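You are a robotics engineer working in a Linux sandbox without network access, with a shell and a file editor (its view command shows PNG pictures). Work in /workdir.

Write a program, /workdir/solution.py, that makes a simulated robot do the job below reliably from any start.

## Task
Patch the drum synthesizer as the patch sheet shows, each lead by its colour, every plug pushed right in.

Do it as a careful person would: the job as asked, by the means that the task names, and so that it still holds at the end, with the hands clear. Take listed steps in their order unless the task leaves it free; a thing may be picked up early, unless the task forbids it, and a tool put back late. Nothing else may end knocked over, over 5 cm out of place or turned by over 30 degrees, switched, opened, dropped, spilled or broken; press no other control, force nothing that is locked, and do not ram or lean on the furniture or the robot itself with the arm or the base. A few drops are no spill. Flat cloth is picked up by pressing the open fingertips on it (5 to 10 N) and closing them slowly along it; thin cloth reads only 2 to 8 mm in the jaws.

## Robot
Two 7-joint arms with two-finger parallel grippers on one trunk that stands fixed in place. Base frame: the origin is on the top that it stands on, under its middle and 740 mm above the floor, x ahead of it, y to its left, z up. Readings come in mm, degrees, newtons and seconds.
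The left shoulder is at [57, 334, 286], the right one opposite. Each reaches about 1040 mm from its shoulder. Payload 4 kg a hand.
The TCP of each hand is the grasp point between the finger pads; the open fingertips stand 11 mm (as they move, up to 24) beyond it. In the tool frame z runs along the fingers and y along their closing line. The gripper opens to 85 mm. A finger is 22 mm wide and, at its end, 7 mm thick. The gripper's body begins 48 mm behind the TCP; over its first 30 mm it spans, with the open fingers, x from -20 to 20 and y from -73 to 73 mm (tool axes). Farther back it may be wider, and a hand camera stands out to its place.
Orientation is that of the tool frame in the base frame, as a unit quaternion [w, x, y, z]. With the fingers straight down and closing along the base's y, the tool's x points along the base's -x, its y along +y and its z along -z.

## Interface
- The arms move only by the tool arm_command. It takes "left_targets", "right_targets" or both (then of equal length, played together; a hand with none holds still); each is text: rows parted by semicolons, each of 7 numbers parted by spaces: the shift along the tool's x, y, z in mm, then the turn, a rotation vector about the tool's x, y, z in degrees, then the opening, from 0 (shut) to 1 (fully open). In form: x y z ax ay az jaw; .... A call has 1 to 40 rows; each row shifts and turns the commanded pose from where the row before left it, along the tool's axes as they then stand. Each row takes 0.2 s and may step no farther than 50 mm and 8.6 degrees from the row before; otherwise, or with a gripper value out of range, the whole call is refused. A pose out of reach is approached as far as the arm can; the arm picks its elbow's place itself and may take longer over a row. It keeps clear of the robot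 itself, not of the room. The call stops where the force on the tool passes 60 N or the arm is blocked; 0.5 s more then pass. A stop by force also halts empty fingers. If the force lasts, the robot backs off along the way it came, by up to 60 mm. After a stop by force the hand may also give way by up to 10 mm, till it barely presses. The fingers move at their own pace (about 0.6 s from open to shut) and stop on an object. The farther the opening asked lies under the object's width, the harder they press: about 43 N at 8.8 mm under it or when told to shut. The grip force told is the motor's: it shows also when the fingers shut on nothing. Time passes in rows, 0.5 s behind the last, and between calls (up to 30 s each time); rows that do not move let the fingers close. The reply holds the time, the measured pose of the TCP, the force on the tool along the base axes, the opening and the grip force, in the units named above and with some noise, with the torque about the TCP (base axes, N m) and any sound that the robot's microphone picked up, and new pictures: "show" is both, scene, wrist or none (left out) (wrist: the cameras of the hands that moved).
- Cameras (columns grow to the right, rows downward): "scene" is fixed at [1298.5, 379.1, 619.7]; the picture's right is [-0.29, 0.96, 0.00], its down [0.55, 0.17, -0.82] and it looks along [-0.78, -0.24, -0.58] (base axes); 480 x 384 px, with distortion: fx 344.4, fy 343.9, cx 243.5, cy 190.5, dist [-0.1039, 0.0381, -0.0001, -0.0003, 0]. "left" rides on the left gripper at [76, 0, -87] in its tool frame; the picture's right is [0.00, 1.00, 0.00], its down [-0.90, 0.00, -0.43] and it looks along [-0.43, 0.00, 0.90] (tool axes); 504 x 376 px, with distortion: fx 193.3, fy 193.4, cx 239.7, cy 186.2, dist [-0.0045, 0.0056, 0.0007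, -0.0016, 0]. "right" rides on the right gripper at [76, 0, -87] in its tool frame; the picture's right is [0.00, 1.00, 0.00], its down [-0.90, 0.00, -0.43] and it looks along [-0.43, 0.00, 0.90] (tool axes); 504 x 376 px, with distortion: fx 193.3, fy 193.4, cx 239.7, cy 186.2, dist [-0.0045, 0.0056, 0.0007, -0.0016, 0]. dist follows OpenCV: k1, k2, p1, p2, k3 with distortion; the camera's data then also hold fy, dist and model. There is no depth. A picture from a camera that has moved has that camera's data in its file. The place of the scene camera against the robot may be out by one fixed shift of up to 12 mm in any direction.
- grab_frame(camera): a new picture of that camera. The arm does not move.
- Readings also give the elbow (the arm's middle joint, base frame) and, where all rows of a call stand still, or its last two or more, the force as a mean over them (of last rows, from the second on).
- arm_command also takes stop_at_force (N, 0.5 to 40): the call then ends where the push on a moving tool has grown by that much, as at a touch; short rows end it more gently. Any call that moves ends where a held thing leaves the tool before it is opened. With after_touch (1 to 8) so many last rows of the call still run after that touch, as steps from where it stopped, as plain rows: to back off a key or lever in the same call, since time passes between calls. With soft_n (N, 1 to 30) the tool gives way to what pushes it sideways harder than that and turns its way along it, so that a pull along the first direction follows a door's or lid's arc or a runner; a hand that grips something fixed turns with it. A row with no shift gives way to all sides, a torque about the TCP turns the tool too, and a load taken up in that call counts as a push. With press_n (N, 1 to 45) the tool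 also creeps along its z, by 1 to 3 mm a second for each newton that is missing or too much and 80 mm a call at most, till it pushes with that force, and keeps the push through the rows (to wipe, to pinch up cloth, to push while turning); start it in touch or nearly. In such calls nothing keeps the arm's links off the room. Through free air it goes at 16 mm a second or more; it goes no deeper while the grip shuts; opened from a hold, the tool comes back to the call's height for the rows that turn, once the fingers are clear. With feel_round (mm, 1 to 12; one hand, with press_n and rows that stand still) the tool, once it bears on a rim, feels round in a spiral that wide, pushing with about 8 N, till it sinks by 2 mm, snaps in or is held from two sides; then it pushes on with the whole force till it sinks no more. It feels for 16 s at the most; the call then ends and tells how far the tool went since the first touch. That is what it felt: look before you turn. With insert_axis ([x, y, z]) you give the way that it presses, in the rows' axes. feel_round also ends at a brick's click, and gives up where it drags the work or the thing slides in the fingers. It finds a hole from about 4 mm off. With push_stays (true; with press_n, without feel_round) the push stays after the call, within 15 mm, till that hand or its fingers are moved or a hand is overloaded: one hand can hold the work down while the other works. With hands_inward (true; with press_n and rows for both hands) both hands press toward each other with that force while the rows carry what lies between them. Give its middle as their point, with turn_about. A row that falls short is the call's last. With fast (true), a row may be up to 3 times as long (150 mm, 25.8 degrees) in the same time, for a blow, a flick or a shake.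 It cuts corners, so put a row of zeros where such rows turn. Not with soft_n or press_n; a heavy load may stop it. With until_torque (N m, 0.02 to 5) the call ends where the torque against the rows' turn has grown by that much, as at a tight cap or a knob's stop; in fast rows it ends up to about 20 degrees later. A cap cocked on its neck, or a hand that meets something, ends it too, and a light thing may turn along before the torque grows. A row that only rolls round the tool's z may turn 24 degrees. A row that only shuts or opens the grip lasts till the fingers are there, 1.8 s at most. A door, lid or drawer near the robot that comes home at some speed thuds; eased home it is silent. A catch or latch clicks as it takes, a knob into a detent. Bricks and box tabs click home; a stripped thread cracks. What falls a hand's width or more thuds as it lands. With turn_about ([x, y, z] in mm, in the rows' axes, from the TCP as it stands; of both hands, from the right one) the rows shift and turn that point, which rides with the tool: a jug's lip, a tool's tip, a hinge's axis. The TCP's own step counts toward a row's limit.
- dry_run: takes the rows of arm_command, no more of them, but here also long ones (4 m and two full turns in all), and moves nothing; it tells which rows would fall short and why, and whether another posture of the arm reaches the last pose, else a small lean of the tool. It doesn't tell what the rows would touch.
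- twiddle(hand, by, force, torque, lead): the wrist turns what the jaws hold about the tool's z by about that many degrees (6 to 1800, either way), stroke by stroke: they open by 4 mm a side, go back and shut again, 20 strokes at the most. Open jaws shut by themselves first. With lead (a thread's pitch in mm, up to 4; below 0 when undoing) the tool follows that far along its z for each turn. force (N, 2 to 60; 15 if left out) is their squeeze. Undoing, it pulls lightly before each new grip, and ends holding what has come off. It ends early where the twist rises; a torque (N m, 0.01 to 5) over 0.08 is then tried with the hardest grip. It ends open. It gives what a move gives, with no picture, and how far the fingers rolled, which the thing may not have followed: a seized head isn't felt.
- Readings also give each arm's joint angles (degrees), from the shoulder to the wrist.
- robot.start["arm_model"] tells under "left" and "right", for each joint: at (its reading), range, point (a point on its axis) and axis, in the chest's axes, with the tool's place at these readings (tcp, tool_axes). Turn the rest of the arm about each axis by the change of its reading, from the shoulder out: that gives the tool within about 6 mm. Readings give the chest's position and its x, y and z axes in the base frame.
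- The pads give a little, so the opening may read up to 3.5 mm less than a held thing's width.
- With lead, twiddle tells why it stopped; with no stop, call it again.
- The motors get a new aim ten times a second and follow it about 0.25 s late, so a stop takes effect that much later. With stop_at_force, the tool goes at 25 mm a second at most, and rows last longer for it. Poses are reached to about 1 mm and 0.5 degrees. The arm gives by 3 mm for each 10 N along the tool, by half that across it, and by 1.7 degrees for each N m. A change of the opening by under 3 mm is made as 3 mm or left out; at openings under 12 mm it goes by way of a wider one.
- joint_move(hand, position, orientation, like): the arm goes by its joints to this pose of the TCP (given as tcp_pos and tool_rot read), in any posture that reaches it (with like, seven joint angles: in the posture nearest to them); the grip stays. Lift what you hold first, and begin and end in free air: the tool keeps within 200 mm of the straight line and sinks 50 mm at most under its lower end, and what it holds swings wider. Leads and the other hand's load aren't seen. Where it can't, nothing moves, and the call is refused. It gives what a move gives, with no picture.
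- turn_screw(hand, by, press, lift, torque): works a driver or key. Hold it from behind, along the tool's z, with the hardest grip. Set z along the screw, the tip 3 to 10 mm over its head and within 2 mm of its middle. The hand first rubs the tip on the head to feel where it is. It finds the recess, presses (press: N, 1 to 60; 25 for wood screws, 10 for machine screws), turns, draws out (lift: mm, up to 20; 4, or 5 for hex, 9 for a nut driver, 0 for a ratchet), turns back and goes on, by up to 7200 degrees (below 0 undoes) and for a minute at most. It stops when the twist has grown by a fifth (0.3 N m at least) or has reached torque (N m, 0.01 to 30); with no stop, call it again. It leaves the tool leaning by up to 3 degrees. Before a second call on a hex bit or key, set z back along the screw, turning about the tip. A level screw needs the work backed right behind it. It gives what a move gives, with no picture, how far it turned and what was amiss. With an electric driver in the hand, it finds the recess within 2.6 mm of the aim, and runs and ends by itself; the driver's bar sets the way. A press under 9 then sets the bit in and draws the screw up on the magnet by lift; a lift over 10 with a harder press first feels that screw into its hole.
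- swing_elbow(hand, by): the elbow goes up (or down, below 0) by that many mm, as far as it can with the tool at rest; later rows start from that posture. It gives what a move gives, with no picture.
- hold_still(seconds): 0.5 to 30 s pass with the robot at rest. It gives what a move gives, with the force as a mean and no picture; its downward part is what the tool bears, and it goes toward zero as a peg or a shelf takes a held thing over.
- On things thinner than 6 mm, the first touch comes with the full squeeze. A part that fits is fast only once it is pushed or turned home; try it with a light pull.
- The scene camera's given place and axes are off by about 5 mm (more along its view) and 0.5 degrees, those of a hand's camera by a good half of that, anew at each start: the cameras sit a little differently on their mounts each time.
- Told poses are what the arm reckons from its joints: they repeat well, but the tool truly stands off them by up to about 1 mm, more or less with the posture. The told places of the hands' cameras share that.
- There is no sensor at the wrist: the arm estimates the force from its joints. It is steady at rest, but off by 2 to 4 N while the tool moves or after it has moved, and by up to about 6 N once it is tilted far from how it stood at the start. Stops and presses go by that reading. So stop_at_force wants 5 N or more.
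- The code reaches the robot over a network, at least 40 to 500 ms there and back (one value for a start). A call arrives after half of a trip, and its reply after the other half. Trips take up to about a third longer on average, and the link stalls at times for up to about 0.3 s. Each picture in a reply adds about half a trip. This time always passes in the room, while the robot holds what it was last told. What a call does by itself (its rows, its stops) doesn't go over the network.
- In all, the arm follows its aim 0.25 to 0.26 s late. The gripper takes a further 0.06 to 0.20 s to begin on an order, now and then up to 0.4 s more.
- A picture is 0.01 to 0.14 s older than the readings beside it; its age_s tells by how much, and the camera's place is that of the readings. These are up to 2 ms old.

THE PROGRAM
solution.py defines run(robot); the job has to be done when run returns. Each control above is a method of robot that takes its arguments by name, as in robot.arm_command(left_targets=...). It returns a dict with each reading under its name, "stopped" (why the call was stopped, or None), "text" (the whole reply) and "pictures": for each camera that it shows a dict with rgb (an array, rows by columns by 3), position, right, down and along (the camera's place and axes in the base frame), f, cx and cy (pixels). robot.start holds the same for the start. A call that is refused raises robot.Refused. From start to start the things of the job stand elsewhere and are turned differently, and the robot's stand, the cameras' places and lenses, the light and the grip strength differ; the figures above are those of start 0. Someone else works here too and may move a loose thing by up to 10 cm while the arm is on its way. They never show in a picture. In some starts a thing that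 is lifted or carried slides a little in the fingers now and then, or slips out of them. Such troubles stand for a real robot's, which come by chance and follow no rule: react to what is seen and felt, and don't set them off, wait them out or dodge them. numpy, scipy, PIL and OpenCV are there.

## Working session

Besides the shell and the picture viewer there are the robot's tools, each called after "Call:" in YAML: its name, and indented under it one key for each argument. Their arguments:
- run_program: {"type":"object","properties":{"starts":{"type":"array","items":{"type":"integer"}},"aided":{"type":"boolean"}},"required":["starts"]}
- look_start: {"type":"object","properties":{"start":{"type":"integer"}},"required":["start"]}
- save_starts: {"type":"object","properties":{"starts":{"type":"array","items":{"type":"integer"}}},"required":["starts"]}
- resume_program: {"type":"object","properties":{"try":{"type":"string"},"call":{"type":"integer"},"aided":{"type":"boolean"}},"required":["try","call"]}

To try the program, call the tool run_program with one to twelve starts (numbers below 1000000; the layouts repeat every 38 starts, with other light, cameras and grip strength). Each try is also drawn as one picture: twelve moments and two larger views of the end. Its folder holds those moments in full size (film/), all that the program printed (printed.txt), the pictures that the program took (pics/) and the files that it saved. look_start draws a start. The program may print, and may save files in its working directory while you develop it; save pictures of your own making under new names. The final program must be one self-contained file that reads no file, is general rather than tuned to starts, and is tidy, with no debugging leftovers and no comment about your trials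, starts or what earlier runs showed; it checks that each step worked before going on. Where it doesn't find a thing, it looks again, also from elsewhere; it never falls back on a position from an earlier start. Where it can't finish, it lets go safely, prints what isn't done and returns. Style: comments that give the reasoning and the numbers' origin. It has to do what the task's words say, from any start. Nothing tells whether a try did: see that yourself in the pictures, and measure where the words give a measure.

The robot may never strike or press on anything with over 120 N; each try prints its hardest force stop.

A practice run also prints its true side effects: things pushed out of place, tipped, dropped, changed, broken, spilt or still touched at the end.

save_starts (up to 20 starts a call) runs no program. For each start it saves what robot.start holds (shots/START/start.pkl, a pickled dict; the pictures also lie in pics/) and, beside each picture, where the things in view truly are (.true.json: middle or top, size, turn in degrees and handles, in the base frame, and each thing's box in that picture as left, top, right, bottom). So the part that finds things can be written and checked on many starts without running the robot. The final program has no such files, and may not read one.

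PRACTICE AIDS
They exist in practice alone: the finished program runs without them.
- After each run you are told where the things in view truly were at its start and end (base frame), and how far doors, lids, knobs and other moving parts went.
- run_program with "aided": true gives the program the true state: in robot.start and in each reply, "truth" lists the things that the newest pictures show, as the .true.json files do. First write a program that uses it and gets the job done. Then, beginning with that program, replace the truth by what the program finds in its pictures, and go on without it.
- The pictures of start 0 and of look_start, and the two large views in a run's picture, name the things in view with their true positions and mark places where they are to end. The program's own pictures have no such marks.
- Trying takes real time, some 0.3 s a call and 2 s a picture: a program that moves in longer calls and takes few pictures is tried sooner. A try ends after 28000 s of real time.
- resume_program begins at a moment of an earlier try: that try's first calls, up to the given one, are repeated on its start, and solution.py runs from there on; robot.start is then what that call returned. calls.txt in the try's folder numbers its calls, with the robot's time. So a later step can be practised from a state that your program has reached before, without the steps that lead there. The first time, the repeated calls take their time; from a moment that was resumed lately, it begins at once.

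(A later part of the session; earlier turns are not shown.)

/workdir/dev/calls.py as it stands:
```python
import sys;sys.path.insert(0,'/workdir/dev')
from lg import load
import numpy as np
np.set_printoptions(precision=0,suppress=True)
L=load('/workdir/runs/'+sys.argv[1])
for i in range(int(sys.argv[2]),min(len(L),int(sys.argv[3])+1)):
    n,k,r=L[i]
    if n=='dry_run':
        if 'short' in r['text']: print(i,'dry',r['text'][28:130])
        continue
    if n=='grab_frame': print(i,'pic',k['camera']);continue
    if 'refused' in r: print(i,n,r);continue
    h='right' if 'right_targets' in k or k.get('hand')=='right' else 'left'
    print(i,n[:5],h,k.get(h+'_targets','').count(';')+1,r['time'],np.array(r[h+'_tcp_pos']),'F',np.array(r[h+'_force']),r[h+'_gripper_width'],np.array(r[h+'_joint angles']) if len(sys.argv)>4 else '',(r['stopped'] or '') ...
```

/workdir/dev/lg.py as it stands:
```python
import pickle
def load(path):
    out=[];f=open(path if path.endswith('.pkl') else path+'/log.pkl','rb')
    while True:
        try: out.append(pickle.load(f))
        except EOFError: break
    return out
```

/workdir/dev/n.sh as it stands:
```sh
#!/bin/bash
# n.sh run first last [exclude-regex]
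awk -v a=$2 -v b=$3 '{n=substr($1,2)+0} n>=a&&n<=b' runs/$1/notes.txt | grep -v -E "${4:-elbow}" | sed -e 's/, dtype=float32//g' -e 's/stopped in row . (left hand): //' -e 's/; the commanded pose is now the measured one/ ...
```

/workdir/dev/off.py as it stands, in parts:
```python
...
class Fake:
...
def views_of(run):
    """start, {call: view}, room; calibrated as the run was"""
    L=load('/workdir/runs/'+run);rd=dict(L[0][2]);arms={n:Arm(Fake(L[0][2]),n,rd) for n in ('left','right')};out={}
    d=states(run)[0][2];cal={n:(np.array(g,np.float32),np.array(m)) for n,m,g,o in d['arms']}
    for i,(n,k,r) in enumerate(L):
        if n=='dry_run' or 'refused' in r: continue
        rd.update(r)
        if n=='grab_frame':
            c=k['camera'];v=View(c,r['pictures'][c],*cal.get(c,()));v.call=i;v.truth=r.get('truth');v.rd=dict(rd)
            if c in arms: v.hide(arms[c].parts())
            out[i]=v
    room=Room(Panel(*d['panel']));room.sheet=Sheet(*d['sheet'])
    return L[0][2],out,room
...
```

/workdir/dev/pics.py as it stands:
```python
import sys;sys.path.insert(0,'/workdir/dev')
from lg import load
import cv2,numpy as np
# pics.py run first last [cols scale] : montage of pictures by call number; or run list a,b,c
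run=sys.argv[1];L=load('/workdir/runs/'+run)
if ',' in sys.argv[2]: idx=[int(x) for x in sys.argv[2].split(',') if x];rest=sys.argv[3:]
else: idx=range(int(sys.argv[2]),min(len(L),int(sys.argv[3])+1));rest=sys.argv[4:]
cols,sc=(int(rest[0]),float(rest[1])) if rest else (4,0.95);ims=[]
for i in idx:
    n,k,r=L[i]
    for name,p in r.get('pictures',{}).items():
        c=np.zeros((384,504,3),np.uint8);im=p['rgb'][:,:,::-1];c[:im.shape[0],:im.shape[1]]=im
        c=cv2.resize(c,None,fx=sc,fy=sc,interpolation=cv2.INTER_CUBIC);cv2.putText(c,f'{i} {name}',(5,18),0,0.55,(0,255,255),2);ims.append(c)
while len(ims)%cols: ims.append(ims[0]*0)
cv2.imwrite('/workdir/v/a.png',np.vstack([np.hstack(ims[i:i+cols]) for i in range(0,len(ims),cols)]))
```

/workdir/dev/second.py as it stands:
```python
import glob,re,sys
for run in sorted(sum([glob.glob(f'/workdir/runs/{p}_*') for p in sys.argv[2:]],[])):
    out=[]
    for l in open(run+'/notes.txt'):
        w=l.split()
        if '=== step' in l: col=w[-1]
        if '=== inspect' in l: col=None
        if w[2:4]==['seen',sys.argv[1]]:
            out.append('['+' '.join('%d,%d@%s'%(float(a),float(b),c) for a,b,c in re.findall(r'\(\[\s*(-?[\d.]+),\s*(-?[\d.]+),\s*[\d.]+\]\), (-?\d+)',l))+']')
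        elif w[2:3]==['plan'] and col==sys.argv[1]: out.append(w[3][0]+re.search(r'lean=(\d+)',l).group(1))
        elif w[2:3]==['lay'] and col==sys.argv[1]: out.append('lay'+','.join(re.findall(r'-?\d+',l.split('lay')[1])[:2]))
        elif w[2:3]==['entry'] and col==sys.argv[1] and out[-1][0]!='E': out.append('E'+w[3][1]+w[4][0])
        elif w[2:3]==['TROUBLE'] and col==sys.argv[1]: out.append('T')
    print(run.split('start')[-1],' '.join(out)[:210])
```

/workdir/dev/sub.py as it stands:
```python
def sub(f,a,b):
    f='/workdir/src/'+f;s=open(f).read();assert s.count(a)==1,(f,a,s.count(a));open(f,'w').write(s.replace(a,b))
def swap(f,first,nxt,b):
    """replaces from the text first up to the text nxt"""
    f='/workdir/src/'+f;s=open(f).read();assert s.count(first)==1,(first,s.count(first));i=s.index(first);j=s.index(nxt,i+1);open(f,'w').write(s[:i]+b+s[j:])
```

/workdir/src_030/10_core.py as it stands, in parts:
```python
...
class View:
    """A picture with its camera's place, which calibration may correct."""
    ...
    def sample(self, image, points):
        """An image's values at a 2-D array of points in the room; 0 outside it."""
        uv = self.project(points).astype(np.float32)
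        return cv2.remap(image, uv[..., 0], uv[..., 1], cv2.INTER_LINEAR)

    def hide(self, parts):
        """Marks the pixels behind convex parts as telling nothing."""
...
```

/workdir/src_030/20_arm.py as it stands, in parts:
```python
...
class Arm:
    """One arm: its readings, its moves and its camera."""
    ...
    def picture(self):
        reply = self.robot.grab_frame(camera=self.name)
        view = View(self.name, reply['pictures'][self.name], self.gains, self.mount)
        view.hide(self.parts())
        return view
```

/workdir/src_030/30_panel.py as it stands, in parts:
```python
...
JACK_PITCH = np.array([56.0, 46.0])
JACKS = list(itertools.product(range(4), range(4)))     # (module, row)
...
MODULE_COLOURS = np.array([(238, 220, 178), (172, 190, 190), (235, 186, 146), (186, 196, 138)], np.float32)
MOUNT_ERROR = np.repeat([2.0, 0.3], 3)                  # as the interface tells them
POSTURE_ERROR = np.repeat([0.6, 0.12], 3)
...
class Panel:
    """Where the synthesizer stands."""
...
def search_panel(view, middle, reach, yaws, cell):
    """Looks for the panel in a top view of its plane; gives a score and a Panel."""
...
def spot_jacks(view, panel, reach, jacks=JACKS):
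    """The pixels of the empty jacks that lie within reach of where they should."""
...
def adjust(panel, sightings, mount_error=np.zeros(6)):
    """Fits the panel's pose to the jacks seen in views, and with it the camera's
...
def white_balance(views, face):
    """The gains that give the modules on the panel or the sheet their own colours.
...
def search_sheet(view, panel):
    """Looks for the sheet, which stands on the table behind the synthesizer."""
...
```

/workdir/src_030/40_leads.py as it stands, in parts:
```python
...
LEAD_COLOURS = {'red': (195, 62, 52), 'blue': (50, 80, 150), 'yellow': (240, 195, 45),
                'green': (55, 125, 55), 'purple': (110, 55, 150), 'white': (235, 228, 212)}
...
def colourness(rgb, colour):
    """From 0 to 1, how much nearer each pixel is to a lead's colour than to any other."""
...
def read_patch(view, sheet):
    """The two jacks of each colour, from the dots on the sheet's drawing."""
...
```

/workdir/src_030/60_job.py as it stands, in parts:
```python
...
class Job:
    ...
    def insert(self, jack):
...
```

View /workdir/v/a.png

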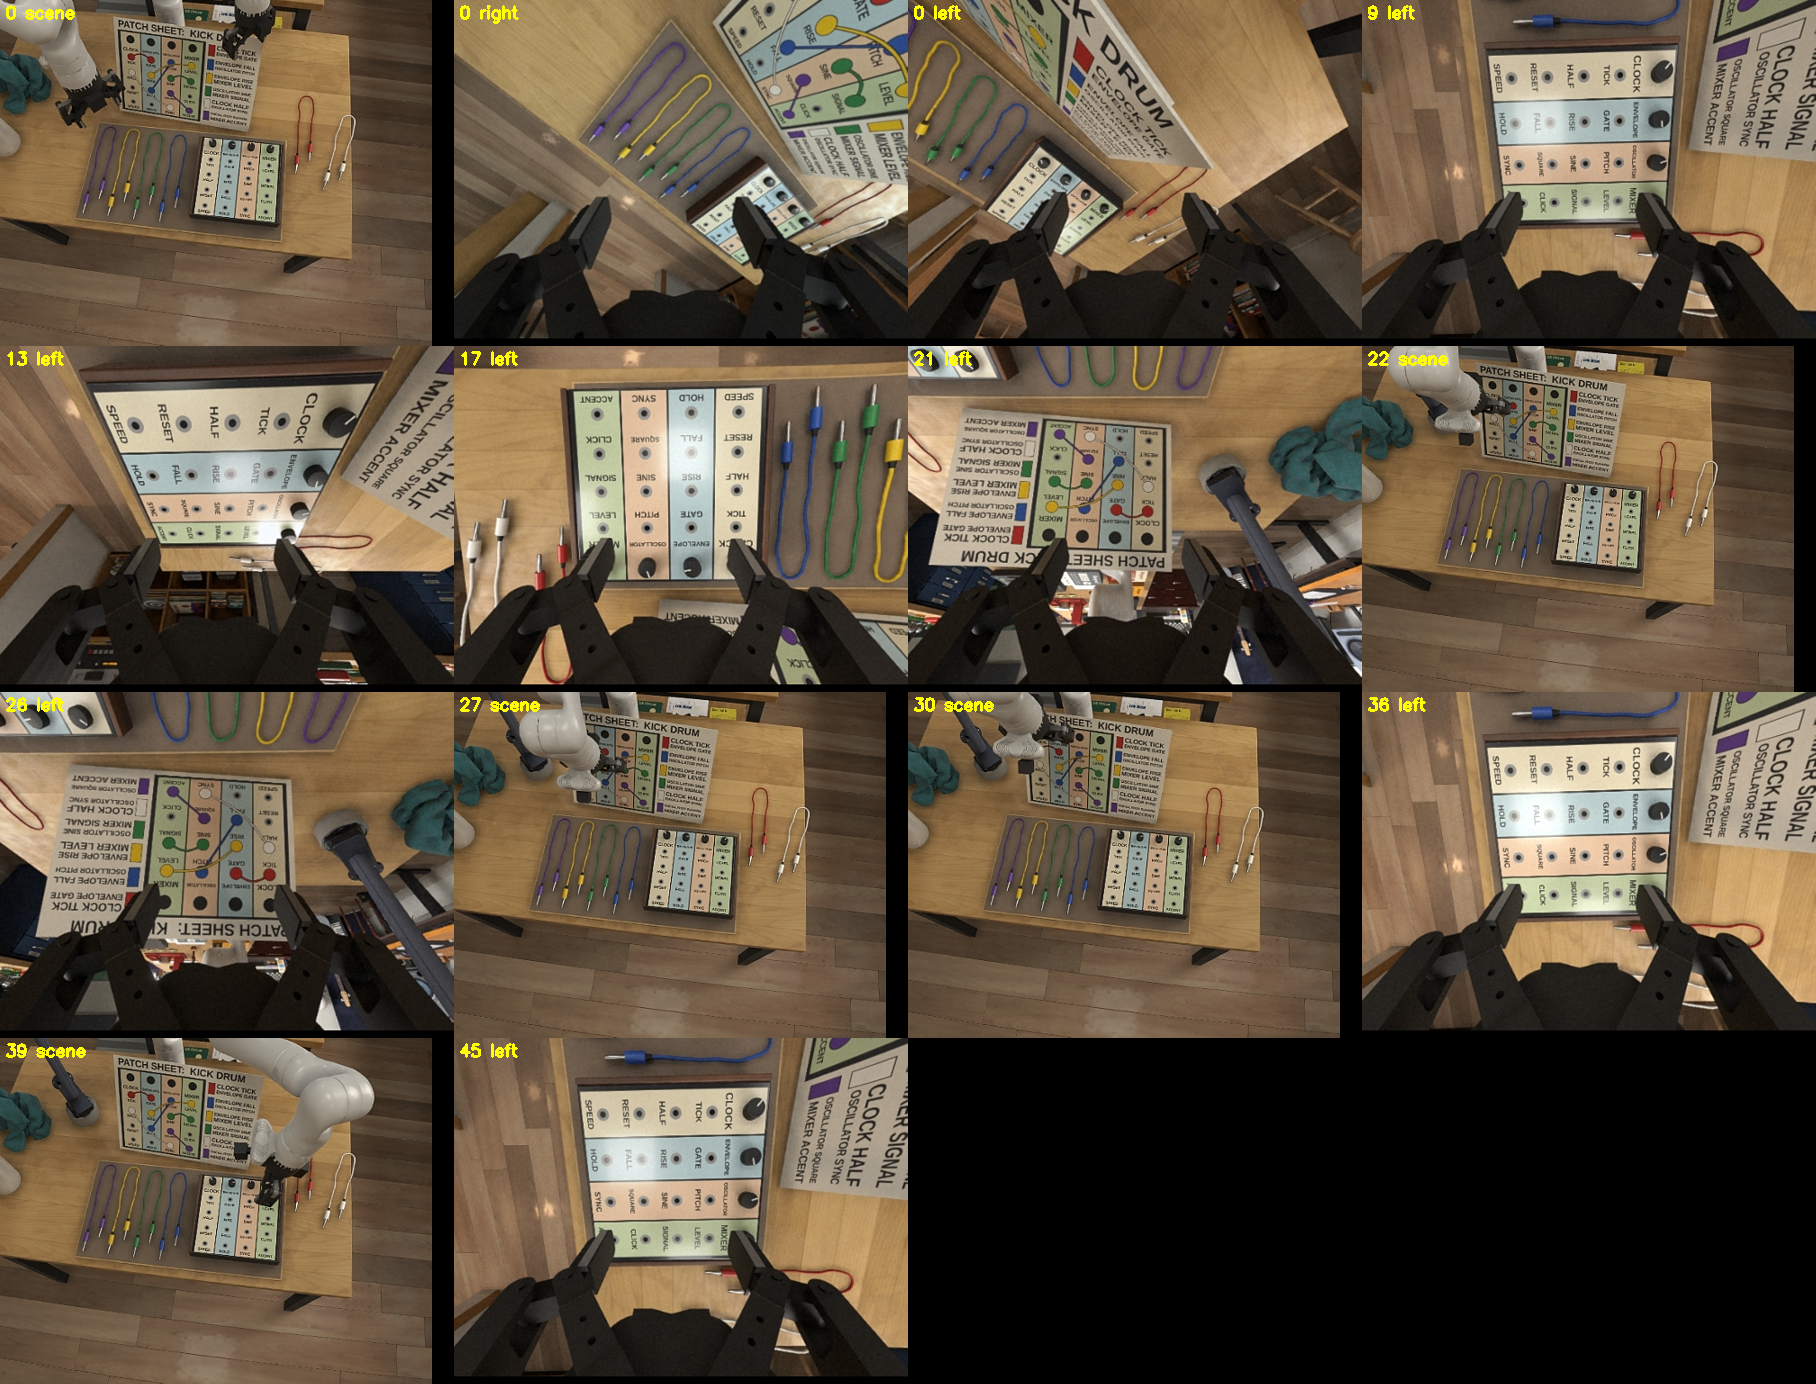

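```bash
cd /workdir/dev && cat > k1.py <<'EOF'
from off import *
np.set_printoptions(precision=2)
L=load('/workdir/runs/030_start64')
rd=dict(L[0][2]);arms={n:Arm(Fake(L[0][2]),n,rd) for n in ('left','right')};V={}
for i,(n,k,r) in enumerate(L):
    if n=='dry_run' or 'refused' in r: continue
    rd.update(r)
    if n=='grab_frame':
        c=k['camera'];V[i]=(c,r['pictures'][c],arms['left'].parts()+(arms['right'].parts() if c=='scene' else []))
def mk(i,g=1,m=np.zeros(6)):
    c,p,parts=V[i];v=View(c,p,g,m);v.hide(parts);return v
pan=Panel((530.1,136.2,61),45.35)
views=[mk(i) for i in (9,13,17)]
S=[(v,spot_jacks(v,pan,8)) for v in views];print([len(s[1]) for s in S])
p,m,miss=adjust(pan,S,MOUNT_ERROR);print(p.origin,p.yaw,m,miss)
g=white_balance(views,p);print('gains',g)
for i in (9,36,45):
    for gg,mm in ((1,np.zeros(6)),(g,np.zeros(6)),(1,m),(g,m)):
        s,q=search_panel(mk(i,gg,mm),pan.middle,130,pan.yaw+np.arange(-12,12.1),2);print(i,s,q.origin,q.yaw)
for i in (21,26,22,27,39):
    v=mk(i,g,m) if V[i][0]!='scene' else mk(i)
    s,sh=search_sheet(v,p);print(i,s,sh.origin,sh.yaw,sh.lean)
    try: print(read_patch(v,sh))
    except Trouble as e:
        print(e)
        span = np.arange(-7.0, 7.5);disc = np.hypot(*np.meshgrid(span, span)) <= 7
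        rgb=v.rgb*white_balance([v],sh)
        for jack in JACKS:
            grid = sh.grid(span + jack[0] * JACK_PITCH[0], span + jack[1] * JACK_PITCH[1]);dot=v.sample(rgb,grid)
            if i in (21,26): print('  ',jack,dot[disc].mean(0),max((round(float(colourness(dot, c)[disc].mean()),2), c) for c in LEAD_COLOURS))
EOF
python k1.py; grep -h ' panel ' ../runs/0{24,25,30}*/notes.txt
```

```text
[15, 15, 15]
[530.18 136.23  61.  ] 45.3454732298738 [-0.19  1.16 -9.   -0.29 -0.32  0.02] 0.1474932059612785
gains [1.08 1.05 1.01]
9 0.50749356 [526.82 135.73  61.  ] 44.35
9 0.50990105 [526.82 135.74  61.  ] 44.35
#17 42s panel 0.67 [510.5 138.1  61. ] 46.16 [ 3.9 -1.1  4.3 -0.2  0.   0.1] 0.14
#17 30s panel 0.71 [506.7 139.4  61. ] 44.07 [-0.5  1.6  2.9 -0.2  0.3  0.1] 0.11
#16 22s panel 0.60 [491.8 109.4  61. ] 47.01 [-0.8 -0.8 -2.6 -0.1 -0.1  0.2] 0.11
#17 30s panel 0.59 [519.9 134.5  61. ] 43.64 [-3.3 -1.6  0.3 -0.1  0.   0.2] 0.13
#16 26s panel 0.71 [500.4 131.7  61. ] 45.73 [ 2.1 -1.8  5.8 -0.   0.3  0.2] 0.21
#17 34s panel 0.70 [521.2 145.6  61. ] 47.27 [ 0.  -0.   6.8 -0.2 -0.2  0.2] 0.16
#16 23s panel 0.68 [501.6 112.6  61. ] 42.12 [-0.9  1.2  2.4 -0.1 -0.4  0.1] 0.13
#16 21s panel 0.53 [523.1 148.6  61. ] 43.28 [-0.8  2.5 -1.1 -0.3 -0.2  0.2] 0.15
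#16 23s panel 0.68 [486. 110.  61.] 44.41 [ 1.2 -1.8  4.6 -0.1  0.1  0.3] 0.12
#17 32s panel 0.69 [494.6 112.1  61. ] 45.28 [-2.4 -1.4  2.8 -0.2 -0.   0.3] 0.14
#17 43s panel 0.67 [531.6 142.1  61. ] 42.81 [ 1.8  2.3 -0.3 -0.   0.   0.1] 0.13
#16 23s panel 0.66 [482.8 111.2  61. ] 46.55 [-0.7 -0.7  5.4 -0.   0.1  0.4] 0.19
#17 40s panel 0.58 [521.4 155.8  61. ] 45.13 [ 1.   1.  -4.2  0.  -0.1  0. ] 0.11
#17 29s panel 0.59 [511.3 121.3  61. ] 44.71 [-1.2  1.5 -0.1 -0.   0.1  0.1] 0.19
#16 32s panel 0.62 [487.8 109.9  61. ] 46.09 [-1.6 -0.2 -0.4 -0.1  0.2  0.2] 0.18
#17 44s panel 0.68 [512.9 145.3  61. ] 44.96 [ 1.7 -0.7  0.4  0.2  0.4  0.1] 0.19
#16 23s panel 0.59 [501.1 123.7  61. ] 42.75 [-1.7 -2.1  2.2 -0.3 -0.   0.1] 0.22
#17 31s panel 0.69 [522.3 147.2  61. ] 46.18 [-0.6 -2.8  7.5  0.3  0.3  0.2] 0.15
#16 32s panel 0.69 [458.9 239.4  61. ] 90.60 [-1.6 -0.   1.9  0.  -0.   0.2] 0.13
#17 28s panel 0.53 [499.5 114.9  61. ] 42.24 [ 0.3 -0.4 -1.3  0.1  0.2  0.2] 0.20
#17 28s panel 0.74 [507.1 121.6  61. ] 45.12 [-0.4 -1.7  3.6  0.1 -0.2  0. ] 0.15
#17 29s panel 0.69 [505.4 128.9  61. ] 46.77 [ 2.1 -0.1  2.9 -0.2  0.3  0.2] 0.15
#16 22s panel 0.67 [499.  123.6  61. ] 43.39 [-1.3 -0.1  3.5 -0.1  0.3  0.2] 0.11
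#16 22s panel 0.64 [501.3 131.3  61. ] 44.53 [-1.8  1.4 -1.5 -0.1 -0.  -0. ] 0.14
#17 31s panel 0.70 [509.3 130.7  61. ] 45.42 [ 0.9 -0.3  2.3 -0.3 -0.1  0.2] 0.19
#17 32s panel 0.51 [530.1 136.2  61. ] 45.35 [-0.2  1.1 -9.  -0.3 -0.3  0. ] 0.15
#17 28s panel 0.62 [492.2  96.5  61. ] 43.73 [ 1.8 -0.9  2.1  0.1  0.1  0.1] 0.27
#17 40s panel 0.57 [520.4 151.5  61. ] 43.91 [ 0.4 -1.3 -1.5 -0.1  0.1  0. ] 0.19
#17 29s panel 0.64 [491.6  98.2  61. ] 46.11 [-0.  -1.5 -1.9  0.1  0.2  0.2] 0.27
#17 44s panel 0.66 [505.3 122.7  61. ] 43.99 [-0.3 -0.4 -0.6 -0.4  0.1  0.1] 0.19
#17 27s panel 0.67 [511.8 133.6  61. ] 45.50 [-0.3 -4.1  3.3 -0.2 -0.1  0.1] 0.14
#17 34s panel 0.68 [531.7 142.4  61. ] 42.70 [-0.5 -0.3  6.5  0.1  0.2  0.1] 0.20
#17 39s panel 0.70 [513.5 144.9  61. ] 45.01 [ 0.5 -3.2  0.2  0.   0.4  0.4] 0.14
#17 44s panel 0.71 [499.4 114.7  61. ] 42.20 [-1.2  0.   2.7 -0.2 -0.   0.2] 0.18Traceback (most recent call last):
  File "/workdir/dev/k1.py", line 19, in <module>
    s,q=search_panel(mk(i,gg,mm),pan.middle,130,pan.yaw+np.arange(-12,12.1),2);print(i,s,q.origin,q.yaw)
                                                                                         ^^^^^^^^
AttributeError: 'NoneType' object has no attribute 'origin'
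```

```bash
cd /workdir && cat > /tmp/e.py <<'EOF'
import sys;sys.path.insert(0,'/workdir/dev')
from sub import *
sub('20_arm.py','''        view.hide(self.parts())
''','''        view.hide(self.parts()[:-1])    # the last part is the camera itself
''')
sub('30_panel.py','''MOUNT_ERROR = np.repeat([2.0, 0.3], 3)                  # as''','''MOUNT_ERROR = np.array([2.5, 2.5, 4.5, 0.3, 0.3, 0.3])  # as''')
EOF
python /tmp/e.py; sed -i 's/v.hide(arms\[c\].parts())/v.hide(arms[c].parts()[:-1])/' dev/off.py; grep -E 'stock|step white' runs/030_start65/notes.txt | head -3; n=$(grep -m1 'step red' runs/030_start65/notes.txt | cut -c2- | cut -d' ' -f1); dev/n.sh 030_start65 $n 900 'elbow|stop|touch|press|boost|follow|held|inspect \(' 230
```

```text
#29 47s stock {'red': [[288.0, -95.0], [343.0, -130.0]], 'white': [[406.0, -74.0]], 'yellow': [[-274.0, 145.0], [-236.0, 100.0]], 'blue': [[-87.0, 100.0], [-126.0, 145.0]], 'green': [[-199.0, 145.0], [-161.0, 100.0]], 'purple': [[-349.0, 145.0], [-311.0, 100.0]]}
#683 1415s === step white
#697 1442s === step white
#524 1092s === step red
#533 1102s seen red [(5.8, ([ 341., -131., 7.]), -19, 0, ([2.8, 3. ])), (5.7, ([286., -97., 7.]), -24, 0, ([2.7, 2.8]))]
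#535 1102s plan direct 0 Grasp(lean=63, skew=0, flipped=False, handle='barrel', bite=(6.317849755446672))
#538 1109s take red [285.9 -96.3 7. ] [ 32.5 -94.6 0.1] [ 0.3 -0.8 -0. ] [2.8]
#542 1115s grip 14.00 37.7 6.99 [ 1.2 0.2 -0.2] [-2.3 -2.6 2.2]
#546 1119s carry (1, 0) -125.00 190.00 0 []
#580 1199s === step red
#589 1208s seen red [(6.5, ([349., -39., 8.]), 75, -2, ([3.1, 2.9]))]
#591 1208s plan direct 0 Grasp(lean=58, skew=-10, flipped=False, handle='barrel', bite=(6.713531052053083))
#596 1220s take red [348.7 -39.8 7.5] [89.4 44.7 3.9] [-0.4 0.5 -0. ] [2.8]
#599 1226s TROUBLE red the hand did not get down
#604 1238s unfold from [703.7 357.9 400.4] [ 40.1 17.1 42.8 103.6 -125.3 -8.8 108.3]
#605 1245s unfolded [570.9 86.9 399.6] [ 16.3 25.6 -10.4 58.8 -0.9 81.9 21.4]
#605 1245s === step red
#614 1254s seen red [(6.1, ([349., -39., 7.]), 74, -1, ([2.9, 2.9]))]
#616 1254s plan barrel 0 Grasp(lean=20, skew=0, flipped=False, handle='barrel', bite=(6.512952300729786))
#621 1265s take red [348.7 -39.7 7.4] [87.8 47.8 1.5] [-0.7 0.5 -0. ] [2.8]
#624 1270s grip 14.00 37.8 6.99 [ 0.3 -0.1 0. ] [-1.4 -2.5 -0.3]
#626 1273s lay [-230. -30. 18.] -95.99 25
#634 1314s === step red
#642 1323s seen red [(6.2, ([-203., -36., 20.]), -77, 3, ([2.8, 2.9]))]
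#644 1323s plan direct 0 Grasp(lean=63, skew=0, flipped=False, handle='barrel', bite=(8.48116014584553))
#649 1335s take red [-204.4 -36.8 20. ] [-61.9 -78.3 -6.1] [-1.3 -0.5 -0.1] [2.8]
#652 1340s grip 14.00 37.8 6.70 [ 2.2 -1.3 1.9] [ 0.1 -3.8 5.1]
#655 1344s carry (0, 0) -125.00 190.00 0 [14]
#683 1415s === step white
#693 1432s seen white [(4.7, ([124., -89., 29.]), 91, -12, ([2.4, 0.2]))]
#693 1432s TROUBLE white no plug can be taken
#696 1439s unfold from [546.1 198. 325.5] [ 26. 41.6 15.1 45.8 0.6 109.7 33.2]
#697 1442s unfolded [571. 87.6 400. ] [ 16.3 25.9 -10.5 58.3 -0.7 82.4 21.1]
#697 1442s === step white
#709 1462s seen white [(5.6, ([115., -88., 22.]), 92, -18, ([ 3. , -1.1]))]
#709 1462s TROUBLE white no plug can be taken
#712 1469s unfold from [546.8 200.3 325.5] [ 20.3 41.4 1.3 45.6 7.9 109.9 28.4]
#713 1471s unfolded [570.9 87.2 400.2] [ 16.2 25.9 -10.8 58.2 -0.4 82.4 20.8]
#713 1471s === step white
#725 1491s seen white [(5.7, ([115., -88., 22.]), 92, -17, ([ 3.3, -1.1]))]
#725 1491s TROUBLE white no plug can be taken
#728 1498s unfold from [547.7 201.3 324.6] [ 20.2 42. 0.8 44.8 8.6 110.6 28.8]
#729 1500s unfolded [571.4 87.6 400.6] [ 15.8 25.9 -11.2 58.3 -0.6 82.3 20.9]
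#729 1500s === step white
#741 1520s seen white [(5.6, ([115., -88., 22.]), 93, -16, ([ 3.2, -1. ]))]
#741 1520s TROUBLE white no plug can be taken
#744 1527s unfold from [546.2 200.8 324.9] [ 20.3 41.8 0.7 45.1 8.8 110.5 28.4]
#745 1529s unfolded [571.3 87.4 399.9] [ 16. 25.9 -10.9 58.3 -0.6 82.2 20.9]
#745 1529s === step white
#757 1549s seen white [(5.5, ([115., -88., 22.]), 93, -18, ([ 3.2, -1. ]))]
#757 1549s TROUBLE white no plug can be taken
#760 1556s unfold from [548.5 200.3 324.7] [ 20.3 42. 1.3 44.7 8.2 110.5 28.6]
#761 1559s unfolded [571. 87.7 400.2] [ 16. 25.7 -10.9 58.7 -0.5 82. 21. ]
#761 1559s === step white
#773 1579s seen white [(5.7, ([115., -88., 21.]), 92, -15, ([ 3.2, -1.1]))]
#773 1579s TROUBLE white no plug can be taken
#776 1586s unfold from [547.4 199.1 324.7] [ 20.5 41.9 1.2 44.8 8.3 110.5 28.7]
#777 1588s unfolded [570.9 87.1 399.6] [ 16.3 25.6 -10.4 58.8 -1. 81.8 21.2]
#777 1588s === step white
#789 1608s seen white [(5.7, ([115., -88., 22.]), 92, -17, ([ 3.1, -1.1]))]
#789 1608s TROUBLE white no plug can be taken
#792 1615s unfold from [548. 199.6 324.1] [ 20.5 41.8 1.2 45.2 8.4 110.1 28.6]
#793 1618s unfolded [570.4 86.9 400.1] [ 16.4 25.6 -10.5 58.7 -0.7 82. 20.9]
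#793 1618s === step white
#805 1638s seen white [(5.6, ([115., -88., 21.]), 91, -13, ([ 3.2, -1. ]))]
#805 1638s TROUBLE white no plug can be taken
#808 1645s unfold from [546.1 198.8 325.1] [ 20.5 41.5 1.2 45.4 8.2 110.2 28.5]
#809 1647s unfolded [570.5 87.8 399.8] [ 15.9 25.6 -10.9 58.9 -0.8 81.8 20.9]
#809 1647s === step white
#821 1667s seen white [(5.6, ([115., -88., 22.]), 92, -17, ([ 3.2, -0.9]))]
#821 1667s TROUBLE white no plug can be taken
#824 1674s unfold from [547.7 198.7 325. ] [ 20.4 41.8 1. 45. 8.4 110.3 28.2]
#825 1677s unfolded [571. 87.3 400.3] [ 16.5 25.7 -10. 58.5 -1.1 82.2 21. ]
#825 1677s === step white
#837 1697s seen white [(5.6, ([115., -88., 22.]), 92, -15, ([ 3.1, -1.1]))]
#837 1697s TROUBLE white no plug can be taken
#840 1704s unfold from [546.4 199.1 324.2] [ 20.6 41.9 1.1 45. 8.6 110.6 28.4]
#841 1706s unfolded [571. 86.9 400.3] [ 16.1 25.8 -11.2 58.4 -0.2 82.2 20.8]
#841 1706s === inspect
#868 1824s unfold from [515.3 281.1 399.6] [128. -14.4 148.5 94.2 -42.2 75.9 99.7]
#869 1832s unfolded [571. 87.5 400. ] [ 16.3 25.7 -10.5 58.7 -0.8 82. 21.2]
#881 1857s unfold from [636.5 288.7 325.5] [-20. 57.7 -18.3 30.2 -30.2 112.2 106.8]
#882 1862s unfolded [570.5 87.6 399.9] [ 16.2 25.7 -10.5 58.6 -0.9 82.1 21.4]
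```

```bash
cd /workdir && python dev/calls.py 030_start65 520 700 | grep pic | tr '\n' ' '; python dev/pics.py 030_start65 0,529,533,585,589,614,638,642,688,693 4 0.9
```

```text
529 pic left 533 pic left 538 pic left 550 pic left 553 pic left 585 pic left 589 pic left 596 pic left 610 pic left 614 pic left 621 pic left 638 pic left 642 pic left 649 pic left 657 pic left 660 pic left 688 pic left 693 pic left 
```

View /workdir/v/a.png

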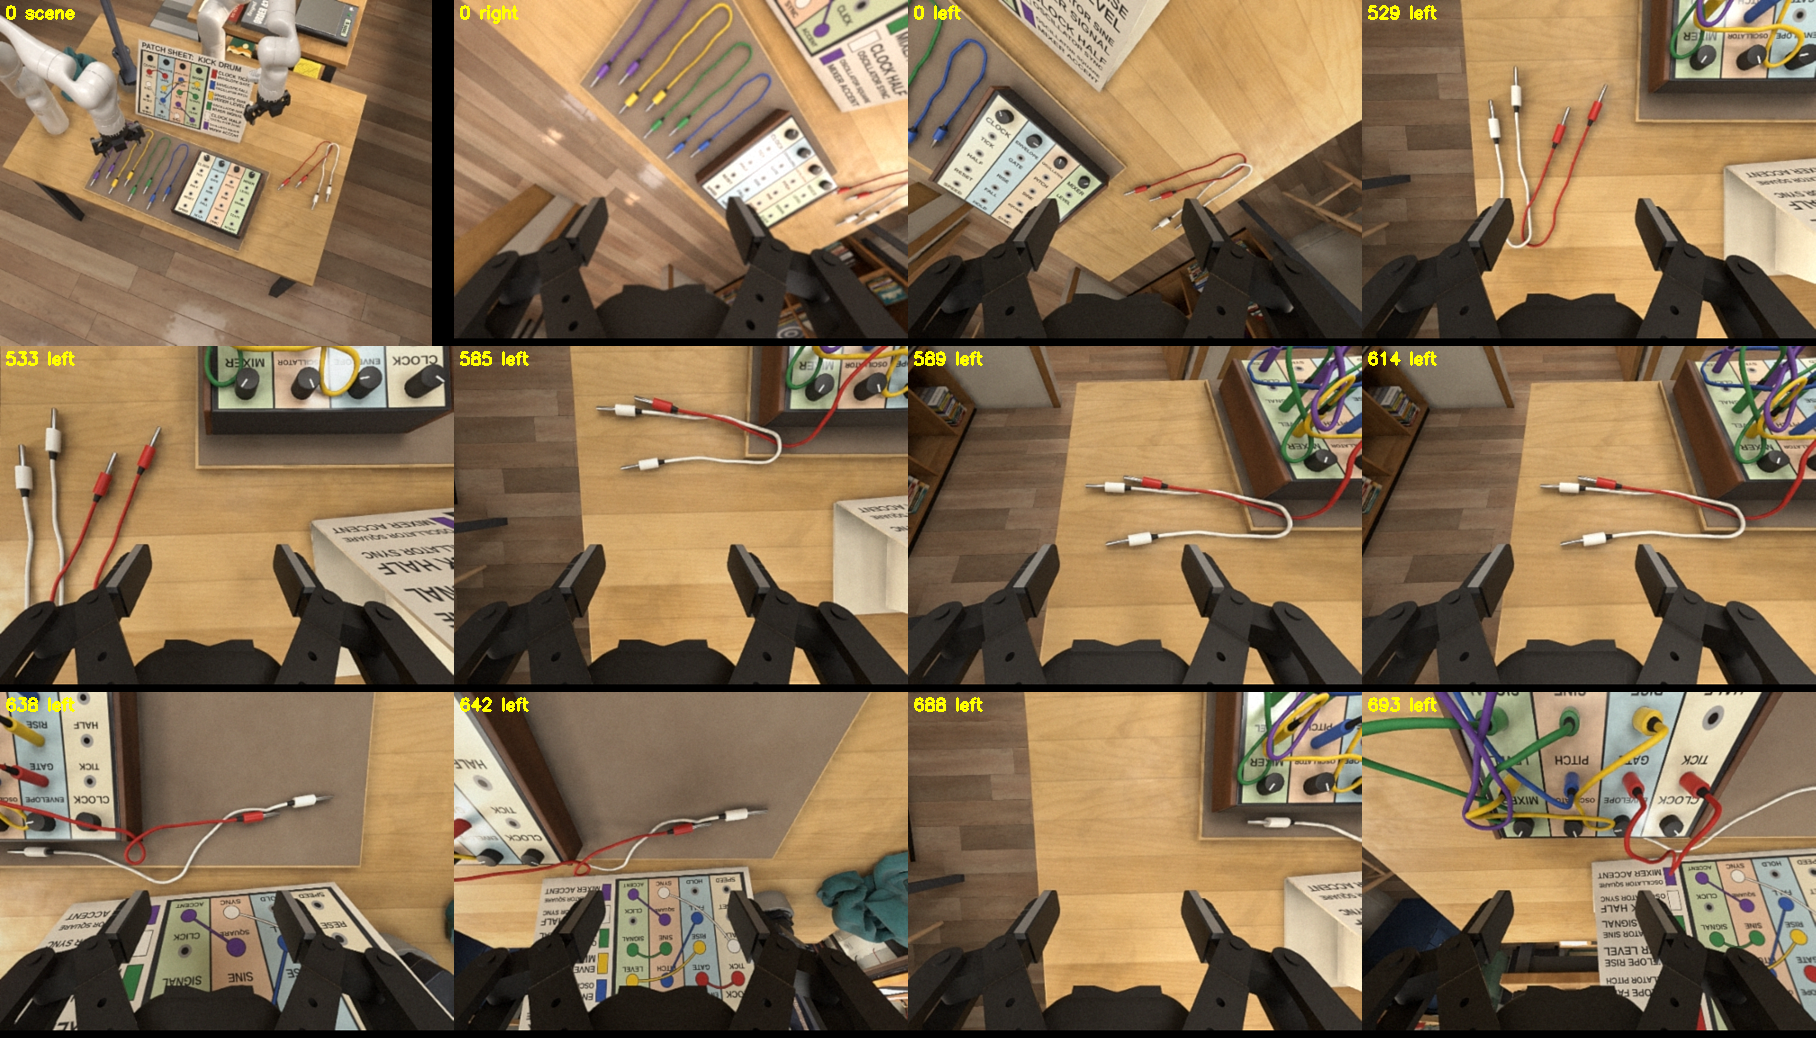

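```bash
cd /workdir && python dev/calls.py 030_start65 594 600 j | cut -c1-250; for r in runs/030*; do echo $r; grep -E 'TROUBLE|hooked|comb|no relief|recover|follow failed' $r/notes.txt | cut -c1-150 | head -24; done 2>&1 | grep -v 'no plug can be taken'; python dev/second.py white 030 | cut -c1-220;  python dev/second.py red 030 | cut -c1-220
```

```text
594 swing left 1 1216.1 [700. 360. 150.] F [-2. -4. -3.] 50.4 [  44.   54.   53.  119. -175.   31.  130.]  ['left hand out of reach, approached as far as the arm can: row 1']
595 arm_c left 9 1219.5 [700. 360.  82.] F [-3. -4. -2.] 50.4 [  47.   70.   59.  119. -171.   38.  111.]  
596 pic left
597 arm_c left 7 1221.9 [701. 360.  49.] F [-3. -3. -4.] 26.4 [  48.   79.   63.  119. -169.   46.  103.]  
598 arm_c left 7 1224.0 [702. 359.  44.] F [-3. -4. -2.] 26.4 [  46.   78.   60.  118. -173.   46.  107.] stopped in row 4 (left hand): the arm was blocked (upper arm on something outside); the co 
599 arm_c left 6 1226.4 [704. 358.  38.] F [-3. -3. -2.] 26.4 [  46.   79.   59.  118. -174.   46.  108.] stopped in row 5 (left hand): the arm was blocked (upper arm on something outside); the co 
runs/030_start60
#251 484s   comb -1 1.50 20 [-1.2 -1.2 -0.4] [(0, 20)]
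#441 849s   comb -1 1.50 20 [-0.4 -0.8  0.6] [(0, 20)]
#523 1020s   comb -1 1.50 20 [-0.5 -2.  -0.7] [(0, 20)]
#553 1079s   comb -1 1.84 32 [ 4.7 -0.5  1.3] [((3.3385595906314904), 20), ((2.738559590631496), 13), ((0.33855959063149044), 32)]
#582 1128s   comb 1 1.50 32 [ 1.9 -1.9  1.7] [((4.138559590631502), 20), ((4.138559590631502), 13), (0, 32)]
runs/030_start61
#190 365s   comb -1 1.50 20 [-0.9  0.1  0.6] [(0, 20)]
#274 552s   comb -1 1.50 20 [-0.8  0.4  0. ] [(0, 20)]
#463 961s   comb -1 1.50 20 [-1.4 -0.1 -2.3] [(0, 20)]
runs/030_start62
#311 670s   comb -1 2.30 20 [-2.3 -0.6  3.7] [((0.8005434808293188), 20)]
runs/030_start64
runs/030_start65
#315 642s TROUBLE yellow left hand out of reach, approached as far as the arm can: row 1 (row 1: joint 4 at its end (1 is at the shoulder); short by 5
#329 662s TROUBLE yellow left hand out of reach, approached as far as the arm can: row 1 (row 1: joint 4 at its end (1 is at the shoulder); short by 5
#366 726s   follow failed
#599 1226s TROUBLE red the hand did not get down
runs/030_start67
#256 554s   comb -1 1.50 20 [-0.1 -1.4  0.6] [(0, 20)]
#454 1062s   comb -1 1.50 20 [-0.8 -2.1  1.2] [(0, 20)]
#829 1982s   comb -1 1.50 20 [1.4 1.5 1. ] [(0, 20)]
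runs/030_start68
#320 627s   follow failed
#352 696s   comb -1 2.10 20 [-2.7 -2.2 -2.4] [((0.600543480829316), 20)]
#667 1335s   comb 1 2.20 32 [-2.9 -1.5 -1.9] [((6.000543480829322), 20), ((4.100543480829316), 13), ((2.2005434808293245), 32), ((2.300543480829319), 
runs/030_start70
#252 556s   comb -1 1.50 20 [-0.9 -1.4  1.9] [((0.000543480829321652), 20)]
runs/030_start71
#201 368s TROUBLE yellow something holds the hand back
#250 434s TROUBLE yellow the plug is not in the fingers
#372 674s TROUBLE purple left hand out of reach, approached as far as the arm can: row 1 (row 1: joint 4 at its end (1 is at the shoulder); short by 3
#386 694s TROUBLE purple left hand out of reach, approached as far as the arm can: row 1 (row 1: joint 4 at its end (1 is at the shoulder); short by 3
#468 855s TROUBLE red there is no room for the hand
#879 1746s   follow failed
#882 1749s   follow failed
runs/030_start85
#276 633s   follow failed
#610 1425s   follow failed
#716 1654s TROUBLE white the plug is not in the fingers
runs/030_start92
#425 836s TROUBLE purple left hand out of reach, approached as far as the arm can: row 3 (row 3: joint 6 at its end (1 is at the shoulder); short by 4
#485 936s   follow failed
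#513 996s   comb -1 1.50 20 [-3.2 -2.4  0.4] [(0, 20)]
runs/030_start96
#411 930s   comb -1 1.50 20 [-2.3 -1.5  0.2] [(0, 20)]
60 [305,-35@4 339,-84@6] d63 E23 [384,25@105] d63 E01
61 [396,-117@25 382,-62@21] d63 E23 [342,36@129] b20 lay375,30 [374,31@120] d53 E01
62 [412,-62@-14 362,-28@-15] d63 E23 [287,82@86] d53 E01
64 
65 [124,-89@91] T [115,-88@92] T [115,-88@92] T [115,-88@93] T [115,-88@93] T [115,-88@92] T [115,-88@92] T [115,-88@91] T [115,-88@92] T [115,-88@92] T
67 [359,-95@19 381,-151@19] d63 E23 [329,11@138] b20 lay375,-60 [346,-32@137] d48 E01
68 [401,-116@-15 451,-150@-15] d63 E23 [313,14@88] b20 lay375,-0 [371,1@103] d58 E01
70 [378,18@0 418,-26@-2] d63 E23 [321,72@87] d44 E01
71 [351,-114@10 381,-166@10] d63 E23 [335,16@137] d44 E01
85 [322,-152@1 359,-198@0] d63 E23 [290,-17@99] d44 T [306,-17@100] b20 lay340,-60 [338,-57@119] d53 E01
92 [360,-36@34 355,23@34] d63 E23 [281,123@98] b20 lay375,-30 [347,3@152] d44 E01
96 [314,-47@80 272,-100@93] d58 E23 [258,-92@100] b20 lay375,-60 [345,-49@98] d48 E01
60 [252,-100@0 292,-145@0] d63 E10 [280,-112@93] d44 E00
61 [303,-95@20 323,-151@21] d63 E10 [288,-78@90] b20 lay-230,-60 [-194,-64@-84] d63 E00
62 [274,-97@15 297,-152@18] d63 E10 [295,-106@104] b20 lay375,60 [366,61@59] d63 E00
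64 
65 [341,-131@-19 286,-97@-24] d63 E10 [349,-39@75] d58 T [349,-39@74] b20 lay-230,-30 [-203,-36@-77] d63 E00
67 [253,-86@11 282,-138@11] d63 E10 [295,-95@98] b20 lay-230,-60 [-184,-62@-85] d63 E00
68 [295,-59@30 305,-118@31] d58 E10 [314,-85@92] d48 E00
70 [283,-59@0 322,-104@0] d63 E10 [318,-68@85] d44 E00
71 [279,-75@24 295,-132@25] d63 T [279,-75@23 295,-132@24] d63 E10 [252,-53@69] b20 lay-230,-60 [-231,-60@-107] d63 E00
85 [249,-60@1 286,-107@3] d63 E10 [293,-69@84] b20 lay-230,-60 [-201,-65@-84] d63 lay-230,-60 [-227,-60@-90] d58 E00
92 [274,-67@14 300,-121@16] d63 E10 [281,-87@63] d44 E00
96 [270,-117@-17 321,-149@-17] d63 E10 [294,-111@68] d48 E00
```

```bash
cd /workdir && X='elbow|touch|press|boost|follow|held|inspect \('; dev/n.sh 030_start65 296 360 "$X" 260; python dev/calls.py 030_start65 306 316 j | grep -v dry| cut -c1-200; echo; dev/n.sh 030_start71 175 275 "$X" 200;  dev/n.sh 030_start71 355 400 "$X" 200; dev/n.sh 030_start71 455 470 "$X" 200; echo; dev/n.sh 030_start85 695 720 "$X" 200; echo;  dev/n.sh 030_start92 400 430 "$X" 200; python dev/calls.py 030_start92 415 426 j | grep -v dry| cut -c1-200
```

```text
#301 618s stop F [564.5 101.3 112.3] -149.62 0.28 [-1.5 -1.8 -0.1] to [564.6 101.4 106.5]
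#305 629s === step yellow
#315 642s TROUBLE yellow left hand out of reach, approached as far as the arm can: row 1 (row 1: joint 4 at its end (1 is at the shoulder); short by 5.0 mm and 1.0 degrees)
#319 644s unfold from [313.7 11. 399.3] [ -29. 35.6 -128.9 115.2 65.3 69.9 -67.7]
#320 650s unfolded [569.7 87.3 400.2] [ 15.1 25.8 -12.5 58.7 0. 82.1 20.2]
#320 650s === step yellow
#329 662s TROUBLE yellow left hand out of reach, approached as far as the arm can: row 1 (row 1: joint 4 at its end (1 is at the shoulder); short by 5.0 mm and 1.0 degrees)
#333 664s unfold from [313.2 11.9 398.9] [ -29.5 35.5 -129.1 115.3 65. 69.6 -67.4]
#334 672s unfolded [569.8 87.8 399.7] [ 15.6 25.6 -11.8 59. 0.1 81.8 20.4]
#334 672s === step yellow
#345 681s seen yellow [(5.9, ([-134., 73., 23.]), -69, 12, ([2.7, 2.7]))]
#347 681s plan direct 0 Grasp(lean=48, skew=0, flipped=False, handle='barrel', bite=(9.0))
#354 698s take yellow [-134.3 73.2 22.4] [-44.4 -87.2 -20.6] [-0. -0.9 -0.2] [2.9]
#357 703s grip 14.00 37.5 8.90 [ 0.3 -0.9 0.1] [-1.2 -1. -0.7]
#360 707s carry (3, 0) -125.00 190.00 0 [153]
307 arm_c left 16 632.9 [425. -50. 324.] F [-1. -1. -1.] 85.2 [  9.  25. -56.  87.  28.  61. -22.]  
308 arm_c left 3 634.1 [424. -50. 248.] F [-2. -1. -1.] 85.2 [ 11.  28. -52.  96.  34.  49. -28.]  
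309 arm_c left 3 635.2 [424. -50. 172.] F [-1. -1. -1.] 85.2 [ 16.  33. -44. 104.  42.  38. -36.]  
310 pic left
313 arm_c left 5 640.0 [315.  11. 175.] F [-0. -3. -2.] 85.2 [   0.   43.  -86.  145.  111.   61. -117.]  
314 swing left 1 640.9 [315.  11. 175.] F [-0. -3. -2.] 85.2 [   0.   43.  -86.  145.  111.   61. -116.]  ['left hand out of reach, approached as far as the arm can: row 1']
315 arm_c left 2 641.6 [315.  11. 175.] F [-0. -3. -2.] 85.2 [   0.   43.  -86.  145.  111.   61. -116.]  ['left hand out of reach, approached as far as the arm can: row 1 (row 1: joint 4 at its end (

#183 338s stop F [585.1 142.2 112.5] -145.34 -0.21 [0.3 0.5 1.7] to [584.6 141.6 106.5]
#187 348s === step yellow
#196 361s seen yellow [(6.0, ([-218., 103., 20.]), -66, 1, ([2.8, 3.1]))]
#198 361s plan direct 0 Grasp(lean=63, skew=0, flipped=False, handle='barrel', bite=(7.876942204305623))
#200 366s stop the arm was blocked (upper arm on someth [431.8 -70.5 156.3] -103.92 60.10 [-2.3 -1. 0.2] to [439.7 -76.9 150. ]
#201 368s stop the arm was blocked (upper arm on someth [442.5 -69. 159.9] -105.59 60.39 [-0.3 -0.2 0.2] to [439.7 -76.9 150. ]
#201 368s TROUBLE yellow something holds the hand back
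#206 374s unfold from [442.1 -69. 398.2] [ -20.6 64.6 -102.2 83.8 26.5 55.9 44.5]
#207 379s unfolded [590.2 127.4 399.7] [ 11.5 26.1 -10.3 58. -1.6 82.4 24.4]
#207 379s === step yellow
#215 388s seen yellow [(6.1, ([-219., 103., 19.]), -66, 1, ([2.7, 3. ]))]
#217 388s plan barrel 0 Grasp(lean=20, skew=0, flipped=False, handle='barrel', bite=(7.705669775456158))
#221 395s take yellow [-217.8 104.1 19.2] [-35.1 -93.6 -2.2] [ 1.4 -0.1 0. ] [3.2]
#223 399s stop F [437.9 -87.3 41.6] -110.82 18.71 [-1.1 1.5 3. ] to [437.4 -86.6 38.4]
#225 401s grip 14.00 34.6 5.43 [ 2.2 -1. 1.8] [1.2 0.2 4.6]
#227 404s lay [-230. 120. 18.] -75.49 25
#232 413s === step yellow
#240 421s seen yellow [(6.0, ([-231., 118., 20.]), -64, 8, ([2.6, 2.9]))]
#242 421s plan relief 0 Grasp(lean=20, skew=0, flipped=False, handle='relief', bite=(9.0))
#246 428s take yellow [-231. 118.4 20.1] [-36.8 -91.8 -14.6] [0.6 0.1 0. ] [2.7]
#249 433s grip 3.50 31.4 9.13 [0.5 0.1 0.1] [0.5 0.5 1.9]
#250 434s TROUBLE yellow the plug is not in the fingers
#254 438s unfold from [448. -83.2 399.3] [ 32.6 35.9 -21.5 42.3 2.2 98.3 62.7]
#255 440s unfolded [590.8 128. 400.2] [11.7 26.3 -9.9 57.6 -1.8 82.8 24.2]
#255 440s === step yellow
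#263 448s seen yellow [(6.0, ([-232., 119., 21.]), -64, 10, ([2.7, 2.7]))]
#265 448s plan direct 0 Grasp(lean=63, skew=0, flipped=False, handle='barrel', bite=(9.0))
#268 455s take yellow [-231.9 120.2 20.9] [-34.9 -92.2 -16.9] [ 0.7 -0.7 -0.1] [2.9]
#271 461s grip 13.50 35.0 9.34 [-0.2 0.1 -0.2] [-1.3 -0.2 -1.2]
#274 464s carry (3, 0) -125.00 190.00 0 [157]
#358 649s stop F [657.7 149.4 113.1] -142.19 0.11 [-0.6 0.3 1.7] to [656.9 149.5 106.5]
#362 660s === step purple
#372 674s TROUBLE purple left hand out of reach, approached as far as the arm can: row 1 (row 1: joint 4 at its end (1 is at the shoulder); short by 3.0 mm and 1.0 degrees)
#376 677s unfold from [310.5 1.4 399.6] [ -22.4 36.7 -127.9 115.3 69.3 74.4 -73.8]
#377 683s unfolded [590.4 128.1 399.8] [ 11. 26.3 -11. 57.8 -1.4 82.6 24. ]
#377 683s === step purple
#386 694s TROUBLE purple left hand out of reach, approached as far as the arm can: row 1 (row 1: joint 4 at its end (1 is at the shoulder); short by 3.0 mm and 1.0 degrees)
#390 697s unfold from [311. 1.6 399.1] [ -22.2 37. -128. 115.5 69.6 74.6 -73.8]
#391 703s unfolded [590. 127.8 399.8] [ 11.5 26.3 -10.3 57.7 -1.5 82.7 24.1]
#391 703s === step purple
#461 841s seen red [(5.2, ([279., -75., 7.]), 24, 1, ([2.4, 3. ])), (5.1, ([ 295., -132., 8.]), 25, -3, ([2.4, 3.1]))]
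#463 841s plan direct 0 Grasp(lean=63, skew=0, flipped=False, handle='barrel', bite=(6.535443794197349))
#468 855s take red [279.6 -74.5 7.2] [ 94.5 -32.6 -0.9] [ 0.7 0.2 -0. ] [2.6]
#468 855s TROUBLE red there is no room for the hand

#703 1623s seen white [(5.4, ([290., -17., 12.]), 99, 13, ([3. , 2.8]))]
#705 1623s plan direct 0 Grasp(lean=44, skew=0, flipped=False, handle='barrel', bite=(9.0))
#712 1645s take white [289.8 -17.8 12.4] [ 58.4 78. -22.4] [-0.5 0.6 -0. ] [2.8]
#715 1651s grip 6.00 26.0 5.89 [2. 1.2 2.6] [2.7 1.7 5.4]
#716 1654s TROUBLE white the plug is not in the fingers

#407 808s stop the force on the tool changed by as muc [658.7 159. 112.9] -141.46 -0.01 [-2. -0.1 2.2] to [658.8 159.3 106.5]
#411 820s === step purple
#421 831s seen purple [(5.0, ([-129., 71., 29.]), -82, 21, ([2. , 1.7]))]
#423 831s plan direct 0 Grasp(lean=63, skew=0, flipped=False, handle='barrel', bite=(9.0))
#425 836s TROUBLE purple left hand out of reach, approached as far as the arm can: row 3 (row 3: joint 6 at its end (1 is at the shoulder); short by 4.0 mm and 0.0 degrees)
#429 839s unfold from [486.1 21. 399.4] [34.5 25.5 -1.4 57. -0.3 91.2 9.5]
#430 841s unfolded [592.6 138.1 399.3] [ 8.5 26.7 -13.7 57.5 -0.1 83.1 24.8]
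#430 841s === step purple
415 arm_c left 3 825.6 [452.  -3. 172.] F [-1. -0.  1.] 85.2 [ 17.  28. -30. 106.  24.  31. -16.]  
416 pic left
418 arm_c left 6 828.5 [510.  -9. 180.] F [-1. -0.  0.] 85.2 [ 32.  50. -13.  55.  10.  87.   2.]  
419 arm_c left 3 829.9 [525. -11. 182.] F [-0.  1.  1.] 85.2 [ 34.  60. -12.  35.  11. 104.   4.]  
420 arm_c left 2 830.9 [526. -10. 182.] F [-0.  1.  1.] 85.2 [ 34.  60. -11.  35.  11. 105.   4.]  
421 pic left
424 arm_c left 5 834.3 [516.  -3. 218.] F [-1.  0. -1.] 50.4 [ 34.  57. -12.  36.  11. 107.   4.]  
425 arm_c left 17 835.9 [486.  20. 322.] F [-1.  0. -1.] 50.4 [ 37.  48.   1.  32.   2. 118.   9.]  ['left hand out of reach, approached as far as the arm can: row 3 (row 3: joint 6 at its end (1 is a
```

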